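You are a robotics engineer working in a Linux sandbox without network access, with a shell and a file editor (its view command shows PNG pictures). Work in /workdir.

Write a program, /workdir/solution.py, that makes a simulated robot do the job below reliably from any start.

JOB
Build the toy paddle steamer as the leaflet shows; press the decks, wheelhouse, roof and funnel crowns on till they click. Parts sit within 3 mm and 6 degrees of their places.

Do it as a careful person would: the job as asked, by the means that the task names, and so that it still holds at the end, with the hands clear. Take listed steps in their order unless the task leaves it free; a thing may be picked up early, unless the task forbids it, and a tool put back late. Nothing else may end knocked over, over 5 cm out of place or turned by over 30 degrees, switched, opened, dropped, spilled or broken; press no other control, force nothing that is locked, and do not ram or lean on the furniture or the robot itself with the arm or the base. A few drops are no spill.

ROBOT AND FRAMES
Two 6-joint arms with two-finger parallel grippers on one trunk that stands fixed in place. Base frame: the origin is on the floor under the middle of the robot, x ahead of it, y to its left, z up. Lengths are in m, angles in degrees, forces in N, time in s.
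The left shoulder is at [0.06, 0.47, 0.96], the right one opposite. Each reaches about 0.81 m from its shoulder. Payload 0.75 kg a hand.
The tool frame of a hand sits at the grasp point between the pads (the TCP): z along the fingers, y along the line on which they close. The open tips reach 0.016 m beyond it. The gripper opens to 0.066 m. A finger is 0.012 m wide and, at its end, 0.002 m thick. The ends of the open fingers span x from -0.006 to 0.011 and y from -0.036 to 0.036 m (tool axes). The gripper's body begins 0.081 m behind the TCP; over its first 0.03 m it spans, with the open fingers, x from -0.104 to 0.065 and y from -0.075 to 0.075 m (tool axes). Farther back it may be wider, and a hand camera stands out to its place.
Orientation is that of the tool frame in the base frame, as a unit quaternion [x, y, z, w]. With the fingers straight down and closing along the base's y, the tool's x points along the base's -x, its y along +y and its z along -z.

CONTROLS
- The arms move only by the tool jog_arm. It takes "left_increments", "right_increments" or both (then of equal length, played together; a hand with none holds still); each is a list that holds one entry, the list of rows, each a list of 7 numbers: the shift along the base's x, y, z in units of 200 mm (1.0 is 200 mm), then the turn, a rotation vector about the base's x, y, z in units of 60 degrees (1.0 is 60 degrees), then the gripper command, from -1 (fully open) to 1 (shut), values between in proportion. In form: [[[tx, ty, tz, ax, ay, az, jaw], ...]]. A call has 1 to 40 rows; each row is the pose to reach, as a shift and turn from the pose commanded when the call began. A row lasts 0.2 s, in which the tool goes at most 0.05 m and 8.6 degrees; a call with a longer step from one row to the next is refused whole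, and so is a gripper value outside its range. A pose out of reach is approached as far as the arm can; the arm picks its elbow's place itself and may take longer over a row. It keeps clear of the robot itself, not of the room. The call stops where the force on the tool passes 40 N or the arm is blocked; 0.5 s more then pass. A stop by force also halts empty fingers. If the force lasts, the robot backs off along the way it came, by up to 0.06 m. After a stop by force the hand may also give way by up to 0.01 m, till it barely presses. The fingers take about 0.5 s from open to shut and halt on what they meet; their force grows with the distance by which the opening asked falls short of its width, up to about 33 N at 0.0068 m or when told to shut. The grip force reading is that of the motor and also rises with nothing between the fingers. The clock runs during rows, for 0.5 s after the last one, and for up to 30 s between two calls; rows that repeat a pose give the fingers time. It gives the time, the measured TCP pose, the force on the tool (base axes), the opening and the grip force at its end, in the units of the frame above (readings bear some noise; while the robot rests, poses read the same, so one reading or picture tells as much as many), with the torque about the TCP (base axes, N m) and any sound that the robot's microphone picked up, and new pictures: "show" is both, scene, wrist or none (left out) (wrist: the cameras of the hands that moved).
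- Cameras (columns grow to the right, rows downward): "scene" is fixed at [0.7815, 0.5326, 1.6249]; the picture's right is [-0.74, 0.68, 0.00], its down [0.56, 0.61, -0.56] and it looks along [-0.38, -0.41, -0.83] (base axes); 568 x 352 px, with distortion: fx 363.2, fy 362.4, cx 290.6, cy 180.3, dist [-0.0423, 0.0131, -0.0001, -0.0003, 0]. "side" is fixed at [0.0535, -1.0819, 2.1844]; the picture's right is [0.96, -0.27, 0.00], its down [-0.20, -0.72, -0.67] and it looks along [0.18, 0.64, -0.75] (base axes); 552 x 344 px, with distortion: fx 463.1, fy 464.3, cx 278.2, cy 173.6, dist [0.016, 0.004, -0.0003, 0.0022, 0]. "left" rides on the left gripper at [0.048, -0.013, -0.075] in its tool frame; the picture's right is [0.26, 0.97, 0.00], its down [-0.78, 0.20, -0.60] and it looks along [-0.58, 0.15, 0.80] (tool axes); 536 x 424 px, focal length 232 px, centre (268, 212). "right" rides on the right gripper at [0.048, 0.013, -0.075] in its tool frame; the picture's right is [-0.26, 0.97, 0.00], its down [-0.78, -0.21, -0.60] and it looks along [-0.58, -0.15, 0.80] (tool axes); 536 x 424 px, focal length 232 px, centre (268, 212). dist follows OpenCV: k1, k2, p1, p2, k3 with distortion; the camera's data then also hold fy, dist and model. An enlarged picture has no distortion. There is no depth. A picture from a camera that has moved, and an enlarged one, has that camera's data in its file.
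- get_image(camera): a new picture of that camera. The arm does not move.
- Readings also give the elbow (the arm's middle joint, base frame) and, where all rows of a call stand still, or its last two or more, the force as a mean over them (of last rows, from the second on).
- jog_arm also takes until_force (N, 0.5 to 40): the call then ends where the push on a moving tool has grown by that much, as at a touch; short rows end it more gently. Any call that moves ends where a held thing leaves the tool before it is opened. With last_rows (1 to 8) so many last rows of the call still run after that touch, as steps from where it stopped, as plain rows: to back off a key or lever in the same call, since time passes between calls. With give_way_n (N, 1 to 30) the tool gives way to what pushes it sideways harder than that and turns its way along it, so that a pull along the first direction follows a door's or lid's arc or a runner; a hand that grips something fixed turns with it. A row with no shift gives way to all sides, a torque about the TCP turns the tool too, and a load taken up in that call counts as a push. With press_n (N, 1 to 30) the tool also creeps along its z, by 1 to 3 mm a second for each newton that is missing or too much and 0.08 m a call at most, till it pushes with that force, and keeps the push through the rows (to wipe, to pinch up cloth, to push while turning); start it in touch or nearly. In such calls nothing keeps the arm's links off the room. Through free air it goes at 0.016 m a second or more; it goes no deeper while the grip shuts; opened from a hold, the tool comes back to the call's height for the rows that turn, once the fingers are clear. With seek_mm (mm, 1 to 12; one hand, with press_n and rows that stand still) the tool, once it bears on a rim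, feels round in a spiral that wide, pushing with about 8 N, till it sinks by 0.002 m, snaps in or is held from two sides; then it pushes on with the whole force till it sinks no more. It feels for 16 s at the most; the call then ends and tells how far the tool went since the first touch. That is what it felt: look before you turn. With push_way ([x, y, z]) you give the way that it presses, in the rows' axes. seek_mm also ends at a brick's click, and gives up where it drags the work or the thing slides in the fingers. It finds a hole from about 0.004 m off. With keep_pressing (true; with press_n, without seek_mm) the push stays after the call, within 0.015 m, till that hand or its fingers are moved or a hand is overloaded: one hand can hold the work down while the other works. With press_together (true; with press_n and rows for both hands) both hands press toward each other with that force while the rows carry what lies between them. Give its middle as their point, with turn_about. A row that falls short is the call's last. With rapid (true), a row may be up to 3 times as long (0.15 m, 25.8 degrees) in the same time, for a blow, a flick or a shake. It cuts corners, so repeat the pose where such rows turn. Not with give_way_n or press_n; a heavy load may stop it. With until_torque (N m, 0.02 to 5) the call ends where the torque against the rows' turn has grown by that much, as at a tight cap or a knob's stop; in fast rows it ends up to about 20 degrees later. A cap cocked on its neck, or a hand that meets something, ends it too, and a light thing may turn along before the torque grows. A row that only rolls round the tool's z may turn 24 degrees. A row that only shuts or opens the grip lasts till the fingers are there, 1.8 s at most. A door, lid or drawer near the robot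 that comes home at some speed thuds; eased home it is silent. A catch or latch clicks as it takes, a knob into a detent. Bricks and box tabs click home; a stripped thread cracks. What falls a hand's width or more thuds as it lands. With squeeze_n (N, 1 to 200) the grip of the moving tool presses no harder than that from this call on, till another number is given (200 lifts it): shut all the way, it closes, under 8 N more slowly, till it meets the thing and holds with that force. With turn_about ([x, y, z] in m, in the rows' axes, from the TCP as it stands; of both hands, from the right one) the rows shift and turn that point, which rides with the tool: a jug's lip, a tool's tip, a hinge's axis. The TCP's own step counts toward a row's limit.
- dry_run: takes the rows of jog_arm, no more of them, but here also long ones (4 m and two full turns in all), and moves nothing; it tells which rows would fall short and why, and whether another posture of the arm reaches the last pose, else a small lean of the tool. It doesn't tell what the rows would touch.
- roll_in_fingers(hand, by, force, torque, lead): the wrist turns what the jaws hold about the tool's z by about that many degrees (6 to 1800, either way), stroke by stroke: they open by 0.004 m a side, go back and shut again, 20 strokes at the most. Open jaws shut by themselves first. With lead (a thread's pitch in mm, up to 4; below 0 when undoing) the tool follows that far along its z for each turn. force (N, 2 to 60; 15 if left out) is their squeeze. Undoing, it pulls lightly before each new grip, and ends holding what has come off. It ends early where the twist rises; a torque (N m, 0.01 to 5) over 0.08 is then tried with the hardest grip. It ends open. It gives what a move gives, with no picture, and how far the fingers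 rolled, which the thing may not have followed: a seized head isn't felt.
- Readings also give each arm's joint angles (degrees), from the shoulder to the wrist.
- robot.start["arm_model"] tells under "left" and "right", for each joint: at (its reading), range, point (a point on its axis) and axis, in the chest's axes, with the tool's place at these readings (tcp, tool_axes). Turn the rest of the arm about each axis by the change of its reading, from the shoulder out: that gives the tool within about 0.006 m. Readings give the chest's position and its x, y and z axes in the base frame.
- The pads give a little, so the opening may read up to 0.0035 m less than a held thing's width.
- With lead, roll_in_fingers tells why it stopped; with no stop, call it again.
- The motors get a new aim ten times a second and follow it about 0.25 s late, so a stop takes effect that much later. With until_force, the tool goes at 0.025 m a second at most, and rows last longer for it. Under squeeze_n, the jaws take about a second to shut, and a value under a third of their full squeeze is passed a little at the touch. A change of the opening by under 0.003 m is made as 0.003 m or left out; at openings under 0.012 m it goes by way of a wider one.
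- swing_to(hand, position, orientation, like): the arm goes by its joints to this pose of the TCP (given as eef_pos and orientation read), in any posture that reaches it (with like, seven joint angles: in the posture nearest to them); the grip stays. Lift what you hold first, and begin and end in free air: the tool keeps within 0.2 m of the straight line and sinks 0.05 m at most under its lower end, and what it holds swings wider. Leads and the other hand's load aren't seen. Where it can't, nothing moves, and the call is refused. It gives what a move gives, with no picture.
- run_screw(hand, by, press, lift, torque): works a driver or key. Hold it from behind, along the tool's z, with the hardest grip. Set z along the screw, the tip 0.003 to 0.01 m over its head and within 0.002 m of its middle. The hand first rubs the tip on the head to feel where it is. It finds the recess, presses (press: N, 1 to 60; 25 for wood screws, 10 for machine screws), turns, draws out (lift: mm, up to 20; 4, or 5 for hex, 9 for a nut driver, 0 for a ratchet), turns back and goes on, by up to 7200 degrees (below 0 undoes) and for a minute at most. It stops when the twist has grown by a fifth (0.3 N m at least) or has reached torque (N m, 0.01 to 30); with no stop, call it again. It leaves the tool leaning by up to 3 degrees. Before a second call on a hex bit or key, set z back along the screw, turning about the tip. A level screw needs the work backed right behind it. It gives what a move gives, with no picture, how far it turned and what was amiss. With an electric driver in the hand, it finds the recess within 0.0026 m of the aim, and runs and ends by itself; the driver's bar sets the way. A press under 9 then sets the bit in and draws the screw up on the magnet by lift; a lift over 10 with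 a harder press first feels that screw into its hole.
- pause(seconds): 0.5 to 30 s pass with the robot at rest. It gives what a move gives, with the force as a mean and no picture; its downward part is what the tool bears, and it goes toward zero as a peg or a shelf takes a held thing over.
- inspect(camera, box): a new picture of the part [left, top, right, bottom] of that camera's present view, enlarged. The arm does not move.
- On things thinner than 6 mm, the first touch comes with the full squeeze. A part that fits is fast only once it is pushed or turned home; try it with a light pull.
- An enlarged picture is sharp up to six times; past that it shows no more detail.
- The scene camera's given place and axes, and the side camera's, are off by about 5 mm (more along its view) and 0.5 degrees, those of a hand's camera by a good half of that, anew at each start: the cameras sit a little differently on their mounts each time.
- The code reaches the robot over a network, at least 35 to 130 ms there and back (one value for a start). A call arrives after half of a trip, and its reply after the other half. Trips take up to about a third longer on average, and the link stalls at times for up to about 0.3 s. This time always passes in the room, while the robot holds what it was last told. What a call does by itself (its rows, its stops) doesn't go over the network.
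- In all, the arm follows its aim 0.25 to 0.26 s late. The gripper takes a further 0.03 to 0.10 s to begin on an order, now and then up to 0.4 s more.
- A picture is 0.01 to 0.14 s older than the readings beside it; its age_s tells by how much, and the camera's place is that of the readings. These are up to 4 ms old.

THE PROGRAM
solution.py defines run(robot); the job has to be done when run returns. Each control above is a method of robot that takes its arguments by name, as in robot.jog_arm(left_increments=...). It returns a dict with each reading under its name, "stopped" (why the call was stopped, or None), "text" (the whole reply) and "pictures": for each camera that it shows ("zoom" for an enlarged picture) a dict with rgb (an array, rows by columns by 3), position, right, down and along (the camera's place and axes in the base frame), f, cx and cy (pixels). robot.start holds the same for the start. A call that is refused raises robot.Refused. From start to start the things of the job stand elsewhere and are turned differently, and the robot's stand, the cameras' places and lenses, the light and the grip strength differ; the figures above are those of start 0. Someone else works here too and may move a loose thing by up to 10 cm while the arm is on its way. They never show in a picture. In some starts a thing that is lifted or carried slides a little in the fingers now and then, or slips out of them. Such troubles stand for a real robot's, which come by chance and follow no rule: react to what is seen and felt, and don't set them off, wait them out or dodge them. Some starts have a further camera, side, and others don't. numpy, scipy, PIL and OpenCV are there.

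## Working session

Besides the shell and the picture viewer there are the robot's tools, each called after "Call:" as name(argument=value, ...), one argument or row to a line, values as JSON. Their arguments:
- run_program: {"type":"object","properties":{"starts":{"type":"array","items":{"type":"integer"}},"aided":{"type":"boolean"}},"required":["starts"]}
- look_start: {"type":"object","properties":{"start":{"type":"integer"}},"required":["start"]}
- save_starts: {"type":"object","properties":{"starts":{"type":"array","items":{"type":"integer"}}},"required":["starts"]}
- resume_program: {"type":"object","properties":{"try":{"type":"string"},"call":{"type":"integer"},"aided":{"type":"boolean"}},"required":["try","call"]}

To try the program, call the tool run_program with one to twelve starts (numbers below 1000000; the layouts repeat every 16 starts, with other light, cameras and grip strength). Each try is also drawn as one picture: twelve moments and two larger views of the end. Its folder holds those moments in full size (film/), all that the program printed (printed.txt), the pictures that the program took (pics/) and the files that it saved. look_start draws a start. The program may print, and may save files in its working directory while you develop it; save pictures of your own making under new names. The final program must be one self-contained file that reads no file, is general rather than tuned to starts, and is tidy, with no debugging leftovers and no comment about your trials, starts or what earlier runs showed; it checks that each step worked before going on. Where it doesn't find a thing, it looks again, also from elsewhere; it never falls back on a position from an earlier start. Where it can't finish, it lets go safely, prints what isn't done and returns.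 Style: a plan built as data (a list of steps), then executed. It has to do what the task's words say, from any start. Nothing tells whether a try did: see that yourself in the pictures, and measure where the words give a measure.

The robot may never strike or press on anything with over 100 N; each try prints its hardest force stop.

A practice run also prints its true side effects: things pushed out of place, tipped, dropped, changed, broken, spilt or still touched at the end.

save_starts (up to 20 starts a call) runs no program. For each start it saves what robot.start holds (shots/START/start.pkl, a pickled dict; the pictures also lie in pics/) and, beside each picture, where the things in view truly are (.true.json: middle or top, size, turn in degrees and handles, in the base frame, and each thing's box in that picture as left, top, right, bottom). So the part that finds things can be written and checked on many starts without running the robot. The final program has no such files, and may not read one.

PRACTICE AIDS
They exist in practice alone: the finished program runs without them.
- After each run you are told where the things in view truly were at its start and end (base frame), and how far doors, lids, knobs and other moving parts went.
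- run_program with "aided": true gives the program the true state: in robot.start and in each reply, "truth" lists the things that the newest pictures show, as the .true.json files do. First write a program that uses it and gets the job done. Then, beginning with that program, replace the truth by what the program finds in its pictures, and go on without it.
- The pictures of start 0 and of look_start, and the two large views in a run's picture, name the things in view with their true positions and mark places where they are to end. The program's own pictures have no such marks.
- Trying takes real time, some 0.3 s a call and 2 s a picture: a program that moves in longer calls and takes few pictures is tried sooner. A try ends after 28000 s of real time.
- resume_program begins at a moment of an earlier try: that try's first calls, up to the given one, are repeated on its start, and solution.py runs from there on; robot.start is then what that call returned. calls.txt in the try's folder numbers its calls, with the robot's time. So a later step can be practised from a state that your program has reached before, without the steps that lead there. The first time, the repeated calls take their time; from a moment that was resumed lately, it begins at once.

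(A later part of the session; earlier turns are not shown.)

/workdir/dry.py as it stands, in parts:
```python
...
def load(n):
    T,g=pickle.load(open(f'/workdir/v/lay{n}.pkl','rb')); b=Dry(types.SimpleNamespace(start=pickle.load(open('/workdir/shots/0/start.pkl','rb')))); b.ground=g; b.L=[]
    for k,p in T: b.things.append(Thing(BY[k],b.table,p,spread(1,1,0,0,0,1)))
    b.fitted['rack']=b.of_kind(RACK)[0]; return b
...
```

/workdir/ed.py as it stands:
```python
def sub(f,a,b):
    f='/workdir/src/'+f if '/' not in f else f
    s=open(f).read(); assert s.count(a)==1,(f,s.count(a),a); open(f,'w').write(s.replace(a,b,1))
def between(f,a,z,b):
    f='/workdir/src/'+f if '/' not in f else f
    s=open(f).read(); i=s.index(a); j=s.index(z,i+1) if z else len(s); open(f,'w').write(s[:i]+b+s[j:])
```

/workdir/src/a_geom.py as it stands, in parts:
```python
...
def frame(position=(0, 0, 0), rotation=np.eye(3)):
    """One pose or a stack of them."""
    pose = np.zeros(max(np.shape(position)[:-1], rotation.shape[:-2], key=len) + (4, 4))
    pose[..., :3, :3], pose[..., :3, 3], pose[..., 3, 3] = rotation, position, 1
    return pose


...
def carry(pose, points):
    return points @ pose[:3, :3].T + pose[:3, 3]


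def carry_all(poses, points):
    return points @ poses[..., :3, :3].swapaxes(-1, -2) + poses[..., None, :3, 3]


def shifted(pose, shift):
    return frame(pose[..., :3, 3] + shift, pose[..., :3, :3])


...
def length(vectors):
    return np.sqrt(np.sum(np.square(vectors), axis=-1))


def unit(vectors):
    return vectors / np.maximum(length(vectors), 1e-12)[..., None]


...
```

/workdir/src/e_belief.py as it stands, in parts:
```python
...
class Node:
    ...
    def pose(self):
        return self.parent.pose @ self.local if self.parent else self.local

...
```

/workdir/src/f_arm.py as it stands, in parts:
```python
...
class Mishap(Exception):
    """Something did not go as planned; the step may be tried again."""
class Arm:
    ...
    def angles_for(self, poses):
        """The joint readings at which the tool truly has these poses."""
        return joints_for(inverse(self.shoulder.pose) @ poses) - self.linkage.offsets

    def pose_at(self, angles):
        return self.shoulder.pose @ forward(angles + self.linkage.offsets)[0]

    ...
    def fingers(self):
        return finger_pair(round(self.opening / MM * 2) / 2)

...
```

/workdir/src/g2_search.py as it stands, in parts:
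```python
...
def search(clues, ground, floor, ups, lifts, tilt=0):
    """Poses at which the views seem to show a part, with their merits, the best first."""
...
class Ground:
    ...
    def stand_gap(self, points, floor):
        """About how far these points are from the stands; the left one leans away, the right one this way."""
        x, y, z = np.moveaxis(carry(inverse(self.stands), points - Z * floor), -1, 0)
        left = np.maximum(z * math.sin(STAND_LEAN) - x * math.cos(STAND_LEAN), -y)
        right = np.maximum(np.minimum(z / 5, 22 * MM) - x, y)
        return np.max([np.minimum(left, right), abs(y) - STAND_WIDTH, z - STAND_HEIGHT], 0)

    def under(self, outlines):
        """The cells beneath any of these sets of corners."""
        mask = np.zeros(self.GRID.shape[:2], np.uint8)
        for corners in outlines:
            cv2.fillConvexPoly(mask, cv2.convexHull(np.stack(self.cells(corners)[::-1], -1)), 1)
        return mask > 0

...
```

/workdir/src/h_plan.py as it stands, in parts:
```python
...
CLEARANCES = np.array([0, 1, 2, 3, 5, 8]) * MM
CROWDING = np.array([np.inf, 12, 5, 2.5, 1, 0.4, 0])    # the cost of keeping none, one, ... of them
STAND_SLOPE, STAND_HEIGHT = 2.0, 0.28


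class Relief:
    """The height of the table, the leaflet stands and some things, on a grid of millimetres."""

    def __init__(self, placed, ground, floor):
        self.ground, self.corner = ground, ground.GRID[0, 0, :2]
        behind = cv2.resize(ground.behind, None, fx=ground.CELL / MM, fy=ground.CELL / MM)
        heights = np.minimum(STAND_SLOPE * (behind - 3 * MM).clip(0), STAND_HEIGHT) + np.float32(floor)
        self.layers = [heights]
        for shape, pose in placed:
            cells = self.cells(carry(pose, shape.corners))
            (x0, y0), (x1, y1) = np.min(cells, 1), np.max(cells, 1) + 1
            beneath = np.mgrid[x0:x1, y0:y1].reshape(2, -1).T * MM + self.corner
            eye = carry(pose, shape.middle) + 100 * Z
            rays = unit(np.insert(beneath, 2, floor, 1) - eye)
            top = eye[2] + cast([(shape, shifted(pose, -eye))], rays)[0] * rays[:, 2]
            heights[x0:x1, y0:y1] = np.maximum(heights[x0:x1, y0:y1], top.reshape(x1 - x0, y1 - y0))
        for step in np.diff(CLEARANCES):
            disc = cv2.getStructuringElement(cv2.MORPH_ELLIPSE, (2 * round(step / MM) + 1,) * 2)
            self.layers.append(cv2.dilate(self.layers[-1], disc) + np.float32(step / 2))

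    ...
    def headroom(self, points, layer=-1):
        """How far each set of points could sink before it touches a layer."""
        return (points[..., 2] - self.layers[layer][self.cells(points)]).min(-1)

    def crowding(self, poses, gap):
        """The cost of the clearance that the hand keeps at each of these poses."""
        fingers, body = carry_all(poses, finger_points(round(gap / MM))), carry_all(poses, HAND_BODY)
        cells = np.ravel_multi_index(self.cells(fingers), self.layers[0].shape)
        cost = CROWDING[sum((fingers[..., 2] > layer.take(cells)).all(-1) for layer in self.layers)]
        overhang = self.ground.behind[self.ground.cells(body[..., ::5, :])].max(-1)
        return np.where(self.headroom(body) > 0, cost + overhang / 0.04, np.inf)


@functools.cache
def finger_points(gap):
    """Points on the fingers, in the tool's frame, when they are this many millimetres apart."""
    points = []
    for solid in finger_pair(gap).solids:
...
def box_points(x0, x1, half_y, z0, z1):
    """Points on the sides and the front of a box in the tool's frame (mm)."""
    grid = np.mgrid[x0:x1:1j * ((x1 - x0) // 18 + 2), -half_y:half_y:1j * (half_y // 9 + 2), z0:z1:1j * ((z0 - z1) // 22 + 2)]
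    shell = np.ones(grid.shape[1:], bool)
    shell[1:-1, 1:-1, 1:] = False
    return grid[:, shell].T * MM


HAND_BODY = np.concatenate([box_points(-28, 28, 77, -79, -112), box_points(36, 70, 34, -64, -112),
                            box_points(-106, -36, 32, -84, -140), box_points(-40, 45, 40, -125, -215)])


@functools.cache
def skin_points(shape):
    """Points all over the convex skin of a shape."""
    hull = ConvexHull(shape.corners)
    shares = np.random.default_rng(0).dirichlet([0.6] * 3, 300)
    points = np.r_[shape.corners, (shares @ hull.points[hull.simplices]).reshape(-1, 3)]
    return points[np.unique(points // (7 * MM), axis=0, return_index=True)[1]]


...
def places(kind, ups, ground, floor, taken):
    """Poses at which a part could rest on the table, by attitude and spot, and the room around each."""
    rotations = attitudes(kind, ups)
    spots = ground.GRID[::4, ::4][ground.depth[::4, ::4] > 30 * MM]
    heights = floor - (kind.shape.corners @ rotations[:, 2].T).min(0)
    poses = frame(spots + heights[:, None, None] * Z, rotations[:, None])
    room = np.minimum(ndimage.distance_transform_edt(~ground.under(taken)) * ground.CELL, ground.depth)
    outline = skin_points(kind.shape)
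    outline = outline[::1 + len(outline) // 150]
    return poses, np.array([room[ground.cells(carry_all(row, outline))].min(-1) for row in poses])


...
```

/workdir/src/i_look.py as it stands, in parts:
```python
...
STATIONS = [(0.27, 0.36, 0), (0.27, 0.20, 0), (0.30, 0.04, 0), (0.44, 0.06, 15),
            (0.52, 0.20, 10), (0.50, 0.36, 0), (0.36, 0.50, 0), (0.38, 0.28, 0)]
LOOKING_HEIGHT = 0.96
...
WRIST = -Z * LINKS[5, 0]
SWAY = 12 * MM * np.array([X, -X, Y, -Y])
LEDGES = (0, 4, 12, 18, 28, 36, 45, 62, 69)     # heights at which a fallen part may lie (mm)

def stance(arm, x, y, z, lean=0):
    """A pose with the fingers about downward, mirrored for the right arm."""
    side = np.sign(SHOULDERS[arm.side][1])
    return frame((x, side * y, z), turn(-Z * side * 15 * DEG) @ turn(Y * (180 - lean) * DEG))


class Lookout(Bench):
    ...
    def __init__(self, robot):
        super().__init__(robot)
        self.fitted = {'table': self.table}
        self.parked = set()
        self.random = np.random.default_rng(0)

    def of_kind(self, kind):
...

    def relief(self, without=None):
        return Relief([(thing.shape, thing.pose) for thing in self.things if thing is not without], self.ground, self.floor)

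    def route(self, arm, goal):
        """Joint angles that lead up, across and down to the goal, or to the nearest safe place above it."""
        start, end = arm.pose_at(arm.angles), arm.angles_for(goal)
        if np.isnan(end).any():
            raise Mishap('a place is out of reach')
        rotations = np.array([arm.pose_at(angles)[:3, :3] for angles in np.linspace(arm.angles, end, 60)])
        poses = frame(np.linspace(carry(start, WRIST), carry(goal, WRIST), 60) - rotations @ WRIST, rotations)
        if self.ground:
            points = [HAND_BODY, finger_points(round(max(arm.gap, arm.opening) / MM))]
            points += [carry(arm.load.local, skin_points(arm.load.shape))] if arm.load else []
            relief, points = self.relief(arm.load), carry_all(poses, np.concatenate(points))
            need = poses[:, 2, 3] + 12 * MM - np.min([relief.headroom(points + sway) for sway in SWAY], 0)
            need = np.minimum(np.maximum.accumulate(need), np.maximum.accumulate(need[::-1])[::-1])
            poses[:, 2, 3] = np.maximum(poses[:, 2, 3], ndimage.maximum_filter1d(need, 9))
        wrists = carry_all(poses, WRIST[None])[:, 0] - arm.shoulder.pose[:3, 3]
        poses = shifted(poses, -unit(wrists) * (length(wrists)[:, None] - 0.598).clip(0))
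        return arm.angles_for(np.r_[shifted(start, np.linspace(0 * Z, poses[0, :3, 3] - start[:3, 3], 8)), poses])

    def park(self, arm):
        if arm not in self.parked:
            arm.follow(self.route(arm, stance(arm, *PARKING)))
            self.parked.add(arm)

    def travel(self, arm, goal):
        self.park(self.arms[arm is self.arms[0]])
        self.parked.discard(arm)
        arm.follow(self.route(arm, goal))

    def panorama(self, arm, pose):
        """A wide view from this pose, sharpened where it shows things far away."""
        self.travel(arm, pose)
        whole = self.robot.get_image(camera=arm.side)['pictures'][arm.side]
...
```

```bash
cd /workdir && cat src/j_work.py
```

```text
from i_look import *


# ---------------------------------------------------------------- picking and placing

SHOVE = spread(5, 5, 0, 0, 0, 4)                    # how a thing may have been pushed on the table
SEATED = spread(0.2, 0.2, 0.2, 0.2, 0.2, 0.3)       # how a fitted part may sit in its seat
PRESSES = (8, 15, 22, 28, 33, 38)                   # the forces that are tried in turn (N)
NUDGES = ((0, 0), (0, 0), (1, 0), (-1, 0), (0, 1), (0, -1))     # where to aim in turn if a part jams (mm)
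RACK_SEATS = [Step('rack', MAST, 'rack', at(z=4), 14)] + [Step('rack', PILLAR, 'rack', at(45 * k, -44.2, 10.7), 7.3) for k in range(4)]


def slip(thing, arm, along, pitch):
    """The covariance of a held part's sliding down (mm) and turning (degrees) between the pads."""
    down = np.r_[arm.tool.pose[2, :3] * along * MM, 0, 0, 0]
    about = lever(thing.local[:3, 3] - PINCH)
    return about @ (spread(along / 3, along / 8, along / 3, pitch / 3, pitch, pitch / 3) + np.outer(down, down)) @ about.T


class Handler(Lookout):
    """A bench whose arms take parts and set them down."""

    def look(self, arm, thing, carrier=None, points=None):
        """Measure a part and what bears it or is to bear it; tells how well the part fits."""
        view, base = self.photograph(arm, points), carrier or thing.parent
        if isinstance(base, Thing):
            base = base if base.parent is self.table else self.fitted['hull']
            quality = self.measure(view, base, SHOVE)
            if points is None and quality is not None and quality < GOOD_FIT:
                self.looked(view)  # DEV
                raise Mishap(f'the {base.kind.name} is not where it was', base)
            if carrier in base.riders:
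                self.measure(view, carrier)
        slack = slip(thing, arm, 4, 8) if thing is arm.load else SHOVE if base is self.table else spread(4, 4, 4, 8, 8, 8)
        quality = self.measure(view, thing, slack)
        self.looked(view)  # DEV
        return quality or 0

    def approach(self, arm, aim, height, tolerance):
        """Lower the tool to `aim(height)`, correcting its sideways miss on the last bit of the way (mm)."""
        for extra in (2, 0.7, 0, 0, 0):
            arm.slide(aim(height + extra))
            miss = (carry(arm.tool.pose, PINCH) - carry(aim(height), PINCH)) / MM
            self.note('  approach', round(height), extra, miss.round(1), 'TOUCH' * arm.touching)  # DEV
            if arm.touching or length(miss[:2]) < tolerance and abs(miss[2]) < 2 * tolerance:
                break
        if length(miss) > 4.5:
            raise Mishap('the hand cannot get to its place')

    def pick(self, leg):
        arm, thing = leg.arm, leg.thing
        top = max(thing.corners[:, 2].max() - carry(leg.source(0), PINCH)[2], 0) / MM
        arm.gap = leg.gaps[0]
        self.travel(arm, leg.source(top + 30))
        for heights in ((), (top + 7,), (top + 1, 0)):
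            for height in heights:
                self.approach(arm, leg.source, height, 1.5 if height else 0.8)
            if self.look(arm, thing, points=thing.corners) < GOOD_FIT:
                raise Mishap(f'the {thing.kind.name} is not where it was', thing)
        arm.grip(0)
        self.note('grip', arm.opening / MM, leg.width / MM)  # DEV
        if abs(arm.opening - leg.width + MM) > 2.8 * MM:
            arm.grip(min(max(leg.gaps[0], arm.opening + 6 * MM), WIDEST))
            raise Mishap(f'the fingers did not close on the {thing.kind.name}', thing)
        thing.attach(arm.tool)
        squaring = twist_between(at(), frame(-PINCH) @ inverse(leg.grasp) @ inverse(thing.base) @ frame(PINCH))
        thing.base = nudged(frame(PINCH), squaring * (0, 1, 0, 1, 0, 1)) @ frame(-PINCH) @ thing.base
        thing.loosen(slip(thing, arm, 0.7, 2) + spread(0.6, 0.6, 0.3, 1, 0, 1))
        arm.load = thing

    def check_load(self, arm, carrier=None, points=()):
        """Measure the held part, in a view that takes in these points too (None: the whole view)."""
        thing = arm.load
        thing.loosen(slip(thing, arm, 0.3, 0.5))
        for shown in (None if points is None else np.vstack([thing.corners, *points]), thing.corners):
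            if self.look(arm, thing, carrier, shown) > GOOD_FIT:
                return
        raise Mishap(f'the {thing.kind.name} has shifted in the fingers')

    def bring(self, leg):
        """Lift the held part and take it to above its seat."""
        arm, depth = leg.arm, leg.step.depth
        arm.slide(at(z=25) @ arm.tool.pose, 0.06)
        self.check_load(arm)
        self.note('inhand', (twist_between(leg.grasp, inverse(leg.thing.local)) / np.repeat([MM, DEG], 3)).round(1))  # DEV
        abeam = leg.carrier.pose[:3, 1] * np.sign(carry(inverse(leg.carrier.pose), SHOULDERS[arm.side])[1])
        for aside in (45, 0) if depth and leg.thing.kind in (MAIN_DECK, UPPER_DECK) else (0,):
            self.travel(arm, shifted(leg.target(depth + 25), aside * MM * abeam))
            if depth:
                self.check_load(arm, leg.carrier, None)

    def align(self, leg):
        """Lower the held part to just above the mouth of its seat, watching both."""
        for height, tolerance in ((11, 2), (5, 1.2)):
            self.approach(leg.arm, leg.target, leg.step.depth + height, tolerance)
            self.check_load(leg.arm, leg.carrier, carry(leg.carrier.pose @ leg.step.seat, leg.thing.shape.corners))
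        self.approach(leg.arm, leg.target, leg.step.depth + 1.5, 0.6 if leg.step.depth else 2)
        self.note('mouth', leg.miss.round(1))  # DEV

    def insert(self, leg):
        """Lower the held part into its seat and press on it; tells whether it went in."""
        def press(force):
            arm.press(force)
            self.state(arm, 'push %d' % force, leg.miss)  # DEV

        arm, step, start = leg.arm, leg.step, max(leg.miss[2], leg.step.drop)
        arm.clicked = False
        for height in np.linspace(start, step.drop, 2 + int((start - step.drop) / 4.6))[1:]:
            arm.slide(leg.target(height), 0.03, free=False)
            if step.drop and step.depth:
                self.check_load(arm, leg.carrier)
            self.state(arm, 'down %.1f' % height, leg.miss)  # DEV
            for force in (8, 13) if step.depth else ():
                if leg.miss[2] > height + 2.5 and force < step.force:
                    press(force)
            if step.depth and leg.miss[2] > max(height + 2.5, step.depth - 2.2):
                return False
        if step.drop or not step.depth:
            return True
        for force in (force for force in PRESSES if force < step.force):
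            press(force)
            if arm.clicked or force > 8 and (leg.miss[2] > 3.3 if step.click else leg.miss[2] < force / 12):
                break
        press(3)
        return arm.clicked or leg.miss[2] < 2.6 and not (step.click and force == PRESSES[-1])

    def tamp(self, leg):
        """Press a part till it clicks, with the fingertips on its rim."""
        def aim(height):
            return at(z=top + height) @ thing.pose @ leg.grasp

        arm, thing = leg.arm, leg.thing
        top = (thing.corners[:, 2].max() - carry(thing.pose @ leg.grasp, finger_points(0))[:, 2].min()) / MM
        arm.grip(leg.width - 5.2 * MM)
        for _ in range(3):
            self.approach(arm, aim, 8, 1.5)
            self.look(arm, thing, points=thing.corners)
            self.approach(arm, aim, 1.5, 0.6)
            arm.slide(aim(-1), free=False)
            for force in (*PRESSES, 3):
                if force == 3 or not arm.clicked and arm.tool.pose[2, 3] > aim(-3)[2, 3]:
                    arm.press(force)
                    self.state(arm, 'tamp %d' % force, (arm.tool.pose - aim(0))[:3, 3] / MM)  # DEV
            arm.slide(aim(16), 0.06)
            if arm.clicked:
                return
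        raise Mishap(f'the {thing.kind.name} does not click')

    def place(self, leg):
        arm, thing, step, carrier = leg.arm, leg.thing, leg.step, leg.carrier
        if not leg.engaged:
            self.bring(leg)
        for leg.nudge in NUDGES:
            if not leg.engaged:
                self.align(leg)
            if self.insert(leg):
                break
            arm.slide(at(z=step.depth + 16 - leg.miss[2]) @ arm.tool.pose, 0.06)
            self.check_load(arm)
        else:
            raise Mishap(f'the {thing.kind.name} does not go in')
        if step.depth:
            (carrier if carrier.parent is self.table else self.fitted['hull']).loosen(SHOVE / 9)
            self.belief.absorb(carrier, thing, step.seat @ inverse(leg.twin), np.diag([1, 1, 0, 0, 0, 0]) / (0.7 * MM) ** 2)
        thing.put(carrier, step.seat @ inverse(leg.twin), spread(0.7, 0.7, 1.5, 1.5, 1.5, 3) if step.depth else spread(2, 2, 0.1, 0.05, 0.05, 3))
        arm.load = None
        arm.grip(leg.gaps[1])
        arm.slide(at(z=25) @ arm.tool.pose, 0.06)
        if step.click and not arm.clicked:
            self.tamp(leg)
        self.check_seat(leg)

    def check_seat(self, leg):
        """Make sure by sight that a part sits where it was to go."""
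        thing, step = leg.thing, leg.step
        quality = self.look(leg.arm, thing, points=thing.corners)
        turned = turn_vector((inverse(step.seat) @ thing.local @ leg.twin)[:3, :3]) / DEG
        self.note('PLACED', step.name, thing.kind.name, 'q %.2f' % quality, leg.miss.round(1), turned.round(1))  # DEV
        if quality < GOOD_FIT and not step.click:
            raise Mishap(f'the {thing.kind.name} is not where it was put', thing)
        if step.depth:
            askew = length(turned[:2]) > 5 or thing.kind.symmetry == 1 and abs(turned[2]) > 3.5
            if (length(leg.miss) > 2.5 or askew) and not step.click:
                raise Mishap(f'the {thing.kind.name} is not in its seat')
            thing.put(leg.carrier, step.seat, SEATED)


# ---------------------------------------------------------------- building

class Defeat(Exception):
    """The job cannot be finished."""


class Builder(Handler):
    def __init__(self, robot):
        super().__init__(robot)
        self.site = None
        self.way_back = None
        self.whim = 0

    def layovers(self, thing, ups):
        """Where a part could be put for a while, and what each place costs."""
        others = [other for other in self.things if other is not thing]
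        berth = carry(self.site, HULL.shape.corners * (1.15, 1.5, 1))
        choice = resting_places(self, thing, ups, [other.corners for other in others] + [berth] * (thing.kind is not HULL))
        for step in RACK_SEATS if 'rack' in self.fitted else ():
            place = (self.fitted['rack'].pose @ step.seat)[:2, 3]
            if step.kind is thing.kind and all(length(other.corners[:, :2] - place).min() > 15 * MM for other in self.loose):
                choice[step] = 2
        return choice

    def next_leg(self, thing, step):
        """The next pick and place on a part's way to its seat, or out of the way if there is no step."""
        def stops(choice, final):
            return [(step, self.fitted[step.onto].pose @ step.seat, cost, final) for step, cost in choice.items()]

        kind, relief, goal = thing.kind, self.relief(thing), stops({step: 0} if step else {}, True)
        leg = first_leg(self, relief, thing, goal) if step else None
        for ups in ((kind.up,), kind.rests):
            if not leg or leg.cost > 4 * HANDLING and len(ups) == 1:
                choice = self.layovers(thing, ups)
                if not step:
                    berth = (self.site @ BERTHS[next(later.name for later in PLAN if later.kind is kind)])[:3, 3]
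                    for stop, pose, cost, _ in stops(choice, True):
                        choice[stop] += min(4 * HANDLING, *(stretch(arm, berth) + stretch(arm, pose[:3, 3]) for arm in self.arms))
                leg = first_leg(self, relief, thing, goal + stops(choice, not step)) if choice else leg
        return leg

    def in_the_way(self, thing):
        """A loose part that lies on this one or where the boat is built."""
        for other in self.loose:
            covering = other.kind is FLAG and other.middle[2] > self.floor + 7.5 * MM
            covering = covering and (self.ground.under([other.corners]) & self.ground.under([thing.corners])).any()
            if other is not thing and (covering or berth_gap(self.site, other) < (0 if thing.kind is HULL else -10 * MM)):
                yield other

    def reversal(self, leg):
        """The leg that puts a part back where it is now."""
        thing, rack = leg.thing, self.fitted.get('rack')
        racked = rack and thing.kind is not HULL and self.ground.under([rack.corners])[self.ground.cells(thing.middle)]
        onto, depth = ('rack', 14) if racked else ('table', 0)
        step = Step(onto, thing.kind, onto, inverse(self.fitted[onto].pose) @ thing.pose, depth, drop=1)
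        return replace(leg, step=step, carrier=self.fitted[onto], twin=at(), gaps=leg.gaps[::-1])

    def advance(self, step):
        """Make one pick and place toward a step; tells whether that completed it."""
        if 'hull' in self.fitted:
            self.site = self.fitted['hull'].pose
        parts = [thing for thing in self.of_kind(step.kind) if thing not in self.fitted.values()]
        if not parts or HULL in self.missing:
            raise Mishap(f'no {(HULL if parts else step.kind).name} is to be seen')
        legs = [leg for other in self.in_the_way(parts[0]) if (leg := self.next_leg(other, None))]
        legs = legs or [leg for thing in parts if (leg := self.next_leg(thing, step))]
        if not legs:
            raise Mishap(f'the {step.kind.name} cannot be reached', parts[0])
        leg = min(legs, key=lambda leg: leg.cost)
        self.noted_leg(leg)  # DEV
        self.way_back = self.reversal(leg)
        self.pick(leg)
        self.place(leg)
        if leg.step is step:
            self.fitted[step.name] = leg.thing
            if step.kind is not HULL:
                self.fitted['hull'].take_aboard(leg.thing)
        return leg.step is step

    def perform(self, step):
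        """Work at a step until it is done, choosing grasps the more freely the more went wrong."""
        self.whim, trouble = 0, f'the {step.name} could not be brought to its seat'
        for _ in range(12):
            try:
                if self.advance(step):
                    return
            except Mishap as mishap:
                self.note('MISHAP', mishap.args[0])  # DEV
                self.whim, trouble = self.whim + 0.5, mishap.args[0]
                self.recover(*mishap.args[1:])
        raise Defeat(trouble)

    def recover(self, lost=None):
        """After a mishap, put down what is held and find again what went astray."""
        astray = [lost] if lost else []
        for arm in self.arms:
            if arm.load and arm.opening > self.way_back.width / 2:
                with contextlib.suppress(Mishap):
                    self.place(self.way_back)
            if arm.load:
                astray.append(arm.load)
                self.let_go(arm)
        near = astray[0].middle if astray else self.site[:3, 3]
        self.things = [thing for thing in self.things if not any(thing in [other] + other.riders for other in astray)]
        with contextlib.suppress(Mishap):
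            self.hunt(near)

    def let_go(self, arm):
        """Lower whatever is still in the fingers to where it came from, and open them."""
        leg = self.way_back
        with contextlib.suppress(Mishap):
            if arm.opening > MM:
                origin = at(z=3) @ self.fitted[leg.step.onto].pose @ leg.step.seat @ leg.reach
                self.travel(arm, origin)
                arm.slide(origin, 0.03, free=False)
        arm.load.attach(self.table)
        arm.load = None
        arm.grip(leg.gaps[1])

    def site_hull(self):
        if HULL in self.missing:
            raise Defeat('no hull is to be seen')
        hull = self.of_kind(HULL)[0]
        self.site = building_site(self, hull)
        if np.allclose(self.site, hull.pose):
            self.fitted['hull'] = hull
        else:
            self.perform(Step('hull', HULL, 'table', inverse(self.table.pose) @ self.site, 0))


def run(robot, Builder=Builder):
    builder = Builder(robot)
    try:
        builder.take_stock()
        builder.site_hull()
        for step in PLAN:
            if step.name in builder.fitted: continue  # DEV
            builder.perform(step)
    except (Defeat, Mishap) as reason:
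        print(f'Stopped: {reason.args[0]}. Not done:', ', '.join(step.name for step in PLAN if step.name not in builder.fitted))
    for arm in builder.arms:
        with contextlib.suppress(Mishap):
            builder.park(arm)
```

```bash
cd /workdir && cat x2.py dry.py sol.sh sm.sh lg.sh ed.py build.py src/header.txt; ls; ls v | head -50
```

```text
"""Logging harness round the real program."""
import os; os.environ['OPENBLAS_NUM_THREADS']='1'
import sys,time,pickle,resource; sys.path[:0]=['/workdir','/workdir/src']
from j_work import *
import j_work,pshapes
from rec import Rec,records
cv2.setNumThreads(1)
np.set_printoptions(suppress=True,linewidth=200,precision=3)
U=np.repeat([MM,DEG],3)
def tilt(T): return angle_between(T[:3,2],-Z)/DEG
class Logged(Builder):
    def __init__(s,robot):
        s.fits=[]; s.words=[]; s.t0=time.time(); super().__init__(robot)
    def note(s,*a): print(f'[{s.robot.n} {s.robot.t:.0f}s]',*a,file=open('log.txt','a'))
    def noted_fit(s,view,t,fit):
        if fit:
            d=twist_between(t.seen_from(view.arm.camera)[0],fit.pose)/U
            s.fits.append((fit.outline,fit.pose)); s.words.append(f'{t.kind.name} {fit.quality:.2f} d{length(d[:3]):.1f}/{length(d[3:]):.1f}')
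    def photograph(s,*a): s.fits=[]; s.words=[]; dump(s,f's/{s.robot.n+1}.pkl'); return super().photograph(*a)
    def looked(s,view):
        os.makedirs('o',exist_ok=True); cv2.imwrite(f'o/{s.robot.n}.jpg',pshapes.draw(view,s.fits)); s.note('  look','; '.join(s.words))
    def state(s,arm,tag,miss):
        r=arm.reply; h=arm.side
        s.note('  '+tag,miss.round(1),'F',r[h+'_contact_force'],{k:v for k,v in r.items() if not k.startswith(('left_','right_','chest','left joints','right joints')) and k not in('t','text','pictures','truth') and v} or '')
    def noted_leg(s,l):
        if hasattr(s.robot,'n'): dump(s,f's/L{s.robot.n}.pkl')
        T=l.thing.pose@l.reach; E=l.carrier.pose@l.step.seat@inverse(l.twin)@l.grasp
        s.note('LEG',l.thing.kind.name,'->',l.step.name,l.arm.side,'cost %.1f tilt %.0f/%.0f skew %.0f'%(l.cost,tilt(T),tilt(E),length(twist_between(l.reach,l.grasp)[3:])/DEG),'pinch',(carry(l.grasp,PINCH)/MM).round(0),'spare',((np.array(l.gaps)-l.width)/MM).round(),T[:2,3].round(2),E[:2,3].round(2),'real %.0f cpu %.0f rss %d'%(time.time()-s.t0,time.process_time(),resource.getrusage(0).ru_maxrss/1024))
import c_parts
CONST=[k for k in vars(c_parts).values() if isinstance(k,Kind)]+PLAN+list(SHAPES.values())+RACK_SEATS
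def dump(b,path):
    class P(pickle.Pickler):
        def persistent_id(s,o):
            if o is b.robot: return 'robot'
            if o is b.ground and o is not None: return 'ground'
            if o is b.fits: return 'list'
            if isinstance(o,(Kind,Step,Shape)): return next((i for i,c in enumerate(CONST) if c is o),None)
    d=os.path.dirname(path); os.makedirs(d,exist_ok=True)
    if getattr(dump,'g',0) is not b.ground: pickle.dump(b.ground,open(d+'/ground.pkl','wb')); dump.g=b.ground
    P(open(path,'wb')).dump(b)
def undump(path,robot):
    class Q(pickle.Unpickler):
        def persistent_load(s,i): return robot if i=='robot' else [] if i=='list' else pickle.load(open(os.path.dirname(path)+'/ground.pkl','rb')) if i=='ground' else CONST[i]
    return Q(open(path,'rb')).load()
def run(robot): j_work.run(Rec(robot),Logged)
def resume(robot,folder,n):
    r=Rec(robot); r.start=next(records(f'/workdir/runs/{folder}/rec.pkl'))[2]; r.n=n; b=undump(f'/workdir/runs/{folder}/s/L{n}.pkl',r)
    b.take_stock=lambda:None; b.t0=time.time()
    if 'hull' in b.fitted: b.site_hull=lambda:None
    j_work.run(r,lambda r:b)
class Play:
    """Gives back recorded replies."""
    class End(Exception): pass
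    def __init__(s,folder): s.it=records(f'/workdir/runs/{folder}/rec.pkl'); s.start=next(s.it)[2]; s.n=0; s.t=0
    def __getattr__(s,name):
        def call(**kw):
            r=next(s.it,None)
            if not r or r[0]!=name: raise Play.End(s.n)
            s.n+=1; s.t=r[2].get('t',s.t); return r[2]
        return call
"""Plan a whole build offline, teleporting the parts."""
from x2 import *
import types,c_parts
from lay import drawlay,BY
from mont import mont
class Dry(Logged):
    def note(s,*a):
        if V: print(*a)
    def pick(s,l): s.L.append(l)
    def place(s,l): l.thing.put(s.fitted[l.step.onto],l.step.seat,SEATED)
def load(n):
    T,g=pickle.load(open(f'/workdir/v/lay{n}.pkl','rb')); b=Dry(types.SimpleNamespace(start=pickle.load(open('/workdir/shots/0/start.pkl','rb')))); b.ground=g; b.L=[]
    for k,p in T: b.things.append(Thing(BY[k],b.table,p,spread(1,1,0,0,0,1)))
    b.fitted['rack']=b.of_kind(RACK)[0]; return b
V='-v' in sys.argv
if __name__=='__main__':
  for n in [int(a) for a in sys.argv[1:] if a!='-v']:
    b=load(n); bad=[]
    try:
        b.site_hull()
        for st in PLAN:
            try:
                if st.kind not in b.missing or st.kind is PILLAR and 'forward star' not in st.name: b.perform(st)
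            except Defeat as e:
                bad.append(st.name); t=[t for t in b.loose if t.kind is st.kind][0]; t.put(b.fitted[st.onto],st.seat,SEATED); b.fitted[st.name]=t
    except Defeat as e: bad.append(str(e))
    print(n,'%.0fs'%(time.time()-b.t0),len(b.L),'legs FAIL' if bad else 'legs',bad or '',' '.join('%s%s:%s%.0f/%.0f'%(l.thing.kind.name.split()[0][:4],'>'*(l.step.name in('table','rack')),l.arm.side[0],l.cost,tilt(l.step.seat@inverse(l.twin)@l.grasp)) for l in b.L if l.cost>12 or l.step.name in('table','rack','hull')),flush=True)
    cv2.imwrite(f'v/dry{n}.png',drawlay(load(n),[(HULL.shape,b.site)]+[(l.thing.shape,l.step.seat) for l in b.L if l.step.name=='table']))
#!/bin/bash
# sol.sh            -> whole run ; sol.sh FOLDER N -> resume from snapshot
if [ -z "$1" ]; then printf "import sys; sys.path.insert(0,'/workdir')\nfrom x2 import run\n" > /workdir/solution.py
else printf "import sys; sys.path.insert(0,'/workdir')\nimport x2\ndef run(robot): x2.resume(robot,'$1',$2)\n" > /workdir/solution.py; fi
#!/bin/bash
# sm.sh RUN : summary of a run's logs
for d in /workdir/runs/$1*; do echo "== $(basename $d) legs $(grep -c LEG $d/log.txt) mouths $(grep -c mouth $d/log.txt) snaps $(grep -c snap $d/log.txt) $(tail -1 $d/log.txt | cut -c1-90)"; grep -E "MISHAP|stock \['|hunt|GONE|CHECK" $d/log.txt | cut -c1-130 | head -${2:-12}; done
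#!/bin/bash
# lg.sh RUN from to [grep -v pattern]
awk -v a=$2 -v b=$3 '{n=substr($1,2)+0; if(n>=a&&n<=b) print}' /workdir/runs/$1*/log.txt | grep -vE "${4:-^$}" | sed -E 's/^\[([0-9]+) [0-9]+s\]/\1/; s/ +/ /g' | cut -c1-150
def sub(f,a,b):
    f='/workdir/src/'+f if '/' not in f else f
    s=open(f).read(); assert s.count(a)==1,(f,s.count(a),a); open(f,'w').write(s.replace(a,b,1))
def between(f,a,z,b):
    f='/workdir/src/'+f if '/' not in f else f
    s=open(f).read(); i=s.index(a); j=s.index(z,i+1) if z else len(s); open(f,'w').write(s[:i]+b+s[j:])
"""Concatenate src into a self-contained file."""
import re,sys
ORDER='a_geom b_solids c_parts d_sight e_belief f_arm g_bench g2_search h_plan i_look j_work'.split()
out=[open('/workdir/src/header.txt').read()]
for f in ORDER:
    L=[l for l in open(f'/workdir/src/{f}.py').read().split('\n') if not re.match(r'from \w+ import \*',l) and '# DEV' not in l]
    out.append('\n'.join(L).strip('\n')+'\n\n\n')
s=''.join(out).rstrip('\n')+'\n'
s=s.replace('def run(robot, Builder=Builder)','def run(robot)')
assert 'note' not in s.replace('denote','') and 'DEV' not in s
open(sys.argv[1] if len(sys.argv)>1 else '/workdir/solution.py','w').write(s)
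compile(s,'s','exec'); print(s.count('\n'),'lines; long:',sum(len(l)>120 for l in s.split('\n')))
"""Builds the toy paddle steamer.

PLAN lists the leaflet's steps and `run` carries them out. The hand cameras find the parts by colour
and measure them by fitting their shapes to edges; the same measurements calibrate the arms.
Each step is checked by the grip's opening, by sight and, where a part has to click, by ear.
"""
__pycache__
ba.py
ba7.pkl
build.py
cal.py
cal0.pkl
cal1.pkl
cal2.pkl
cal3.pkl
col.py
det.py
det2.py
dev.py
diag.py
diag2.py
dims.json
dry.py
e1.py
ed.py
fixed.json
ims.py
lab.py
lay.py
layouts.pkl
lg.sh
lst.py
m0.pkl
m1.pkl
mklay.py
mon.sh
mont.py
o0
o1
old
ortho.py
ov.py
parts7.pkl
pics
pl.py
plot.py
pshapes.py
rec.py
reg.py
rp
runs
sfm.py
shots
show.py
sm.sh
sol.sh
solution.py
src
start0
stitch.py
sv.py
t1.py
t10.py
t11.py
t12.py
t13.py
t14.py
t15.py
t16.py
t17.py
t18.py
t19.py
t2.py
t20.py
t21.py
t22.py
t23.py
t24.py
t25.py
t26.py
t3.py
t4.py
t5.py
t6.py
t7.py
t8.py
t9.py
tp.py
tx.py
txt.py
v
wm.py
x1.py
x2.py
A.npy
a.png
b.png
c.png
col0.pkl
col1.pkl
d0.txt
d1.txt
dry0.png
dry1.png
dry10.png
dry11.png
dry12.png
dry13.png
dry14.png
dry15.png
dry2.png
dry3.png
dry4.png
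dry5.png
dry6.png
dry7.png
dry8.png
dry9.png
lay0.pkl
lay1.pkl
lay10.pkl
lay11.pkl
lay12.pkl
lay13.pkl
lay14.pkl
lay15.pkl
lay2.pkl
lay3.pkl
lay4.pkl
lay5.pkl
lay6.pkl
lay7.pkl
lay8.pkl
lay9.pkl
mon.txt
q.pkl
st.py
sv.pkl
```

View /workdir/start0/pics/000_side.png

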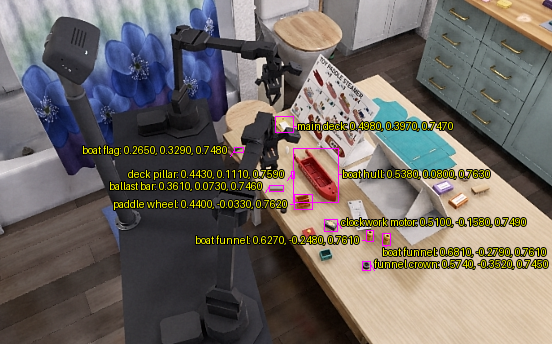

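```bash
cd /workdir && cat > e1.py <<'EOF'
from ed import *
between('h_plan.py',"STAND_SLOPE, STAND_HEIGHT","        for shape, pose in placed:",'''

class Relief:
    """The height of the table and some things on a grid of millimetres, and the leaflet stands behind."""

    def __init__(self, placed, ground, floor):
        self.ground, self.floor, self.corner = ground, floor, ground.GRID[0, 0, :2]
        heights = np.full(np.multiply(ground.depth.shape, round(ground.CELL / MM)), floor, np.float32)
        self.layers = [heights]
''')
between('h_plan.py',"        cost = CROWDING[sum(","\n\n@functools.cache\ndef finger_points",'''        kept = sum((fingers[..., 2] > layer.take(cells)).all(-1) for layer in self.layers)
        near, far = (self.ground.stand_gap(points, self.floor).min(-1) for points in (fingers[..., ::2, :], body[..., HAND_CORNERS, :]))
        cost = CROWDING[np.minimum(kept, np.searchsorted(CLEARANCES, near / 2))] + 15 * np.exp(-abs(far) / (10 * MM))
        return np.where((self.headroom(body) > 0) & (far > 6 * MM), cost, np.inf)
''')
sub('h_plan.py',"box_points(-40, 45, 40, -125, -215)])\n","box_points(-40, 45, 40, -125, -215)])\nHAND_CORNERS = ConvexHull(HAND_BODY).vertices\n")
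sub('h_plan.py',"""    room = np.minimum(ndimage.distance_transform_edt(~ground.under(taken)) * ground.CELL, ground.depth)
""","""    room = np.min([ndimage.distance_transform_edt(~ground.under(taken)) * ground.CELL, ground.depth,
                   ground.stand_gap(ground.GRID, 0) - 10 * MM], 0)
""")
between('i_look.py',"    def relief(self","    def park(",'''    def relief(self, without=None):
        things = [thing for thing in self.things + self.astray if thing is not without]
        return Relief([(thing.shape, thing.pose) for thing in things], self.ground, self.floor)

    def detour(self, arm, poses):
        """The poses of a direct route, raised over the things and drawn back from the stands on the way."""
        hand = [HAND_BODY, finger_points(round(max(arm.gap, arm.opening) / MM))]
        hand = np.concatenate(hand + [carry(arm.load.local, skin_points(arm.load.shape))] if arm.load else hand)
        relief, midway = self.relief(arm.load), 1 - 5 * abs(PROGRESS - PROGRESS.clip(0, 1))
        least = 0 if arm.load else CRUISING * np.minimum(length(poses[:, :3, 3] - poses[-1, :3, 3]) / 0.03, 1)
        for retreat in (0, 20, 45, 80, 130):
            path = shifted(poses, np.outer(midway, -retreat * MM * self.ground.stands[:3, 0]))
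            points = carry_all(path, hand)
            room = [relief.headroom(points + sway) - 12 * MM for sway in SWAY] + [points[..., 2].min(1) - self.floor - least]
            need = path[:, 2, 3] - np.min(room, 0)
            need = np.minimum(np.maximum.accumulate(need), np.maximum.accumulate(need[::-1])[::-1])
            path[:, 2, 3] = np.maximum(path[:, 2, 3], ndimage.maximum_filter1d(need, 9))
            if self.ground.stand_gap(carry_all(path[midway > 0.99], hand), self.floor).min() > 25 * MM:
                break
        return path

    def route(self, arm, goal):
        """Joint angles that lead up, across and down to the goal, or to the nearest safe place above it."""
        start, end, shares = arm.pose_at(arm.angles), arm.angles_for(goal), PROGRESS.clip(0, 1)[:, None]
        if np.isnan(end).any():
            raise Mishap('a place is out of reach')
        rotations = np.array([arm.pose_at(angles)[:3, :3] for angles in arm.angles + shares * (end - arm.angles)])
        poses = frame((1 - shares) * carry(start, WRIST) + shares * carry(goal, WRIST) - rotations @ WRIST, rotations)
        poses = self.detour(arm, poses) if self.ground else poses
        wrists = carry_all(poses, WRIST[None])[:, 0] - arm.shoulder.pose[:3, 3]
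        poses = shifted(poses, -unit(wrists) * (length(wrists)[:, None] - 0.598).clip(0))
        return arm.angles_for(np.r_[shifted(start, np.linspace(0 * Z, poses[0, :3, 3] - start[:3, 3], 8)), poses])

''')
sub('i_look.py',"LEDGES = (","""CRUISING = 62 * MM                              # how high an empty hand passes over the table at least
PROGRESS = np.linspace(-0.2, 1.2, 85)           # along a route, which dwells at both of its ends
LEDGES = (""")
sub('i_look.py',"        self.parked = set()\n","        self.parked = set()\n        self.astray = []\n")
EOF
python e1.py && cat lay.py | head -40 && cat > t27.py <<'EOF'
from dry import *
for n in range(16):
    b=load(n); g=b.ground; hand=np.r_[HAND_BODY,finger_points(66)]
    gaps=[g.stand_gap(carry(stance(a,x,y,LOOKING_HEIGHT,l),hand),b.floor).min()/MM for a in b.arms for x,y,l in STATIONS]
    print(n,(g.stands[:2,3]/MM).round(),round(math.atan2(g.stands[1,0],g.stands[0,0])/DEG,1),np.sort(gaps)[:3].round(),np.argsort(gaps)[:3])
EOF
python t27.py
```

```text
from x1 import *
from mont import mont
import c_parts,types
BY={k.name:k for k in vars(c_parts).values() if isinstance(k,Kind)}
def loadlay(s):
    T,g=pickle.load(open(f'/workdir/v/lay{s}.pkl','rb')); b=Bench(types.SimpleNamespace(start=pickle.load(open('/workdir/shots/0/start.pkl','rb')))); b.ground=g
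    for n,p in T: b.things.append(Thing(BY[n],b.table,p,spread(1,1,0,0,0,1)))
    return b
COL=dict(red=(0,0,200),cream=(120,220,230),blue=(200,60,0),teal=(150,150,0),orange=(0,120,255),white=(255,255,255),pale=(255,255,255),yellow=(0,200,255),brown=(20,60,110),steel=(200,200,200),striped=(150,150,255),grey=(90,90,90),black=(0,0,0),green=(0,170,0),beech=(90,140,190))
def drawlay(b,extra=(),sc=.3):
    px=lambda P:np.rint(np.stack([(.52-P[...,1]),(.78-P[...,0])],-1)*1000*sc).astype(np.int32)
    g=np.mgrid[.78:.15:-.001/sc,.52:-.62:-.001/sc].transpose(1,2,0); im=np.where((b.ground.inland(g)>0)[...,None],(130,160,170),(60,60,60)).astype(np.uint8).copy()
    for t in b.things: cv2.fillConvexPoly(im,cv2.convexHull(px(t.corners)),COL[t.kind.colour])
    for S in SHOULDERS.values():
        for r in (.59,.69): cv2.circle(im,tuple(px(S).tolist()),int(r*1000*sc),(0,0,0))
    for shape,p in extra: cv2.polylines(im,[cv2.convexHull(px(carry(p,shape.corners)))],True,(255,0,255),2)
    return im
if __name__=='__main__': mont([drawlay(loadlay(s)) for s in range(16)],4,'v/a.png',1,range(16))
0 [663.  96.] 14.8 [ 72. 137. 146.] [ 4  5 12]
1 [ 591. -150.] -10.2 [23. 38. 78.] [13 12 14]
2 [633. -27.] 8.6 [ 67.  94. 113.] [12 13  3]
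3 [ 626. -154.] -12.9 [34. 48. 95.] [13 12 14]
4 [ 677. -150.] -8.1 [ 58.  75. 176.] [13 12 14]
5 [ 627. -148.] -13.4 [34. 48. 92.] [13 12 14]
6 [615. -46.] -3.8 [ 34.  45. 109.] [13 12 11]
7 [606.  33.] 2.8 [ 37.  48. 100.] [13 12  3]
8 [625. -58.] 0.7 [ 40.  51. 121.] [13 12 11]
9 [614.  48.] 15.1 [84. 88. 99.] [ 5 12  4]
10 [ 683. -173.] -2.3 [ 87.  89. 183.] [13 12 11]
11 [675. -27.] 1.5 [ 87.  95. 168.] [12 13  4]
12 [653.  21.] 3.4 [ 73.  87. 128.] [12 13  4]
13 [602. -71.] -4.2 [34. 45. 98.] [13 12 11]
14 [645. -44.] 1.8 [ 57.  66. 137.] [12 13  3]
15 [630. -31.] 2.0 [ 51.  53. 122.] [12 13  3]
```

```bash
cd /workdir && cat t17.py det2.py t26.py reg.py | cut -c1-260
```

```text
from x2 import *
from mont import mont
def survey(folder):
    """replay take_stock, return builder and views"""
    class B(Logged):
        def note(s,*a): pass
        def panorama(s,*a):
            v=super().panorama(*a); s.views.append(v); return v
    b=B(Play(folder)); b.views=[]; b.take_stock(); return b
if __name__=='__main__':
    b=survey(sys.argv[1])
    mont([(v.rgb[...,::-1].clip(0,1)*255).astype(np.uint8) for v in b.views[:12]],4,'v/a.png',.33,range(12))
    pickle.dump([( (v.rgb.clip(0,1)*255).astype(np.uint8),v.camera,v.focal,v.centre) for v in b.views]+[b.floor],open('v/sv.pkl','wb'))
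"""Replay surveys; print adoptions; save layouts to v/lay*.pkl and overlays of the stands."""
from reg import *
import types
from mont import mont
LAY=pickle.load(open('/workdir/layouts.pkl','rb'))
class B(Logged):
    def note(s,*a): s.notes.append(a)
    def hunt(s,*a): pass
    def panorama(s,*a):
        v=(next(s.given,None) or s.views[-1]) if s.given else super().panorama(*a); s.views.append(v); return v
def survey(f):
    if f[:3] in ('016','017'):
        st,log=pickle.load(open(f'/workdir/runs/{f}/log.pkl','rb')); b=B(types.SimpleNamespace(start=st))
        def gen():
            for i,l in list(enumerate(log))[::4]:
                arm=b.arms[l['hand']=='right']; arm.read(l['read']); b.wood.setdefault(arm,wood_colour(l)); v=View(sharpened(l,[(m['box'],m) for m in log[i+1:i+3]]),b.wood[arm],arm); b.measure_fingers(v); yield v
        b.given=gen()
    else: b=B(Play(f)); b.given=None
    b.views=[]; b.notes=[]; b.take_stock(); return b
def one(f):
    b=survey(f); s=int(f.split('start')[1]); A=[(a[1],a[2],float(a[3][6:]),float(np.mean(a[4][:3])) if len(a[4]) else 0) for a in b.notes if a[0]=='adopt']
    bad=[t['name'] for t in LAY[s%16] if min(length((x.middle-t['centre'])[:2]) for x in b.things)>.028]
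    print(f,'missing',[k.name for k in b.missing],bad or '',(b.ground.stands[:2,3]/MM).round(),' '.join('%s%s %.2f/%.2f'%(k,'~'*(y>0),q,l) for k,y,l,q in A if q<l+.1 and (not y or q>l-.05)),flush=True)
    if f[:3] in ('016','017'): pickle.dump(([(t.kind.name,t.local) for t in b.things],b.ground),open(f'v/lay{s}.pkl','wb'))
    ims=[]
    for k in (3,6):
        v=b.views[k]; im=(v.rgb[...,::-1].clip(0,1)*255).astype(np.uint8).copy()
        for P in ([(0,430,0),(0,0,0),(156,0,270),(156,430,270),(0,430,0)],[(0,0,0),(0,-430,0),(170,-430,0),(22,-430,270),(22,0,270),(170,0,0),(0,0,0)]):
            P=np.concatenate([np.linspace(p,q,30) for p,q in zip(P,P[1:])])*MM; c=carry(inverse(v.camera),carry(b.ground.stands,P)+Z*b.floor)
            for p in v.project(c[c[:,2]>.01]): cv2.circle(im,tuple(p.astype(int).tolist()),4,(255,0,255),-1)
        ims.append(cv2.resize(im,None,fx=.22,fy=.22,interpolation=cv2.INTER_AREA))
    return ims
if __name__=='__main__':
    import multiprocessing as mp
    F=sorted((os.path.basename(p) for a in sys.argv[1:] for p in glob.glob(f'runs/{a}*')),key=lambda f:int(f.split('start')[1]))
    mont(sum(mp.Pool(2).map(one,F),[]),6,'v/a.png')
from reg import *
from t24 import RUNS,UP
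def one(f):
    R=[]; L=open(f'runs/{f}/log.txt').read().split('\n'); first={int(L[i+1][1:].split()[0]) for i,l in enumerate(L) if 'LEG' in l and L[i+1]}
    for n,b,v,T in looks(f,1,upto=UP.get(f,9999),pick=first):
        t=T[-1]; q=[]
        for p in t.kind.doubles(t.pose):
            F=fit(b,v,t,slack=spread(2,2,.5,.1,.1,3),off=inverse(t.pose)@p); q.append((F.quality,F.closeness) if F else (0,0))
        q=np.array(q)
        if len(q)>1: R.append((t.kind.name,len(q),q[0]-q[1:].max(0),f[-2:],n))
    return R
import multiprocessing as mp
R=sum(mp.Pool(2).map(one,RUNS),[])
for k in sorted({r[0] for r in R}):
    r=[x for x in R if x[0]==k]; print(k,r[0][1],' '.join('%.2f/%.2f'%tuple(x[2])+(f'({x[3]} {x[4]})' if x[2].min()<.02 else '') for x in r))
"""Iterate over logged looks: (folder, n, builder, view, [things])."""
from x2 import *
import re,glob,x2
_g={}
def undump2(path):
    d=os.path.dirname(path)
    if d not in _g: _g[d]=pickle.load(open(d+'/ground.pkl','rb'))
    class Q(pickle.Unpickler):
        def persistent_load(s,i): return None if i=='robot' else [] if i=='list' else _g[d] if i=='ground' else CONST[i]
    b=Q(open(path,'rb')).load(); b.note=lambda *a:None; return b
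def looks(folder,every=1,only=None,upto=9999,pick=None):
    L={int(m[1]):[re.match(r'(.*?) (\d\.\d\d)',w.strip()).groups() for w in m[2].split(';')] for m in re.finditer(r'\[(\d+) \d+s\]   look (.+)',open(f'runs/{folder}/log.txt').read())}
    L={n:w for n,w in L.items() if not only or any(k in only for k,_ in w)}; L={n:L[n] for n in list(L)[::every]}
    for n,(name,kw,out) in enumerate(records(f'runs/{folder}/rec.pkl')):
        if n>upto: return
        if n in L and (pick is None or n in pick):
            b=undump2(f'runs/{folder}/s/{n}.pkl'); arm=[a for a in b.arms if a.side==kw['camera']][0]
            v=View(out['pictures'].get('zoom') or out['pictures'][arm.side],b.wood[arm],arm)
            T=[min(b.of_kind(KIND[k]),key=lambda t:length(t.middle-carry(arm.tool.pose,PINCH))) for k,_ in L[n] if not only or k in only]
            yield n,b,v,T
KIND={k.name:k for k in CONST if isinstance(k,Kind)}
def fit(b,v,t,shape=None,slack=None,off=None):
    others=v.scene(o for o in b.things if o not in [t]+t.riders)
    pose,cov=t.doubt_from(v.arm.camera)
    if slack is not None: R=in_axes(v.camera[:3,:3].T); cov=cov+R@slack@R.T
    if off is not None: pose=pose@off
    return fit_shape(v,shape or t.whole,pose,cov,others)
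```

```bash
cd /workdir && cat > t28.py <<'EOF'
import glob,re,collections,sys
st=collections.defaultdict(list)
for f in sorted(sum((glob.glob(f'runs/{r}*/log.txt') for r in sys.argv[1:]),[])):
    cur=None
    for l in open(f):
        m=re.search(r'LEG (.*) -> (.*?) (left|right)',l)
        if m: cur=[0]; (st[m[1]].append(cur) if m[2] not in('table','rack','hull') else None)
        if 'mouth' in l and cur: cur[0]+=1
for k,v in st.items(): print(k,' '.join(str(c[0]) for c in v))
EOF
python t28.py 031 032 033 034 036
```

```text
motor 1 1 1 1 1 1 1 1 1 1 1
ballast 1 1 1 1 1 1 1 1 1 0 1 1
main deck 3 1 1 1 1 1 2 1 1 7 7 2 7 0 0 1
paddle wheel 1 1 1 1 1 1 1 1 2 1
saloon 1 1 1 1 1 1 1 1 1 1
pillar 1 1 1 1 1 1 1 1 1 1 1 1 1 1 1 1 1 1 1 1 1 1 1 1 1 1 1 1 1 1 1 1 1 1 2 1 1 1 1 1
upper deck 0 1 1 2 2 1 1 1 1 1 7 7 7 7 1 7 7 1 1 1 0 0 1 1
funnel 1 1 1 2 1 1 1 1 1 1 1 1 1 1 1 1 1 1 1 1
wheelhouse 1 1 1 1 1 1 1 1 1 1
crown 1 1 5 5 1 1 1 1 1 1 0 1 1 1 1 1 1 1 1 1 1 1 1 1
roof 1 1 1 1 1 1 1 1 1 1
mast 1 1 1 1 1 1 0 0 1 0 0 0 1 1 1
life ring 1 1 1 1 1 1 1 1 1 1 1
flag 0 0 0 0 0 0 0 0 1 1 2 1 1 1 1 1
```

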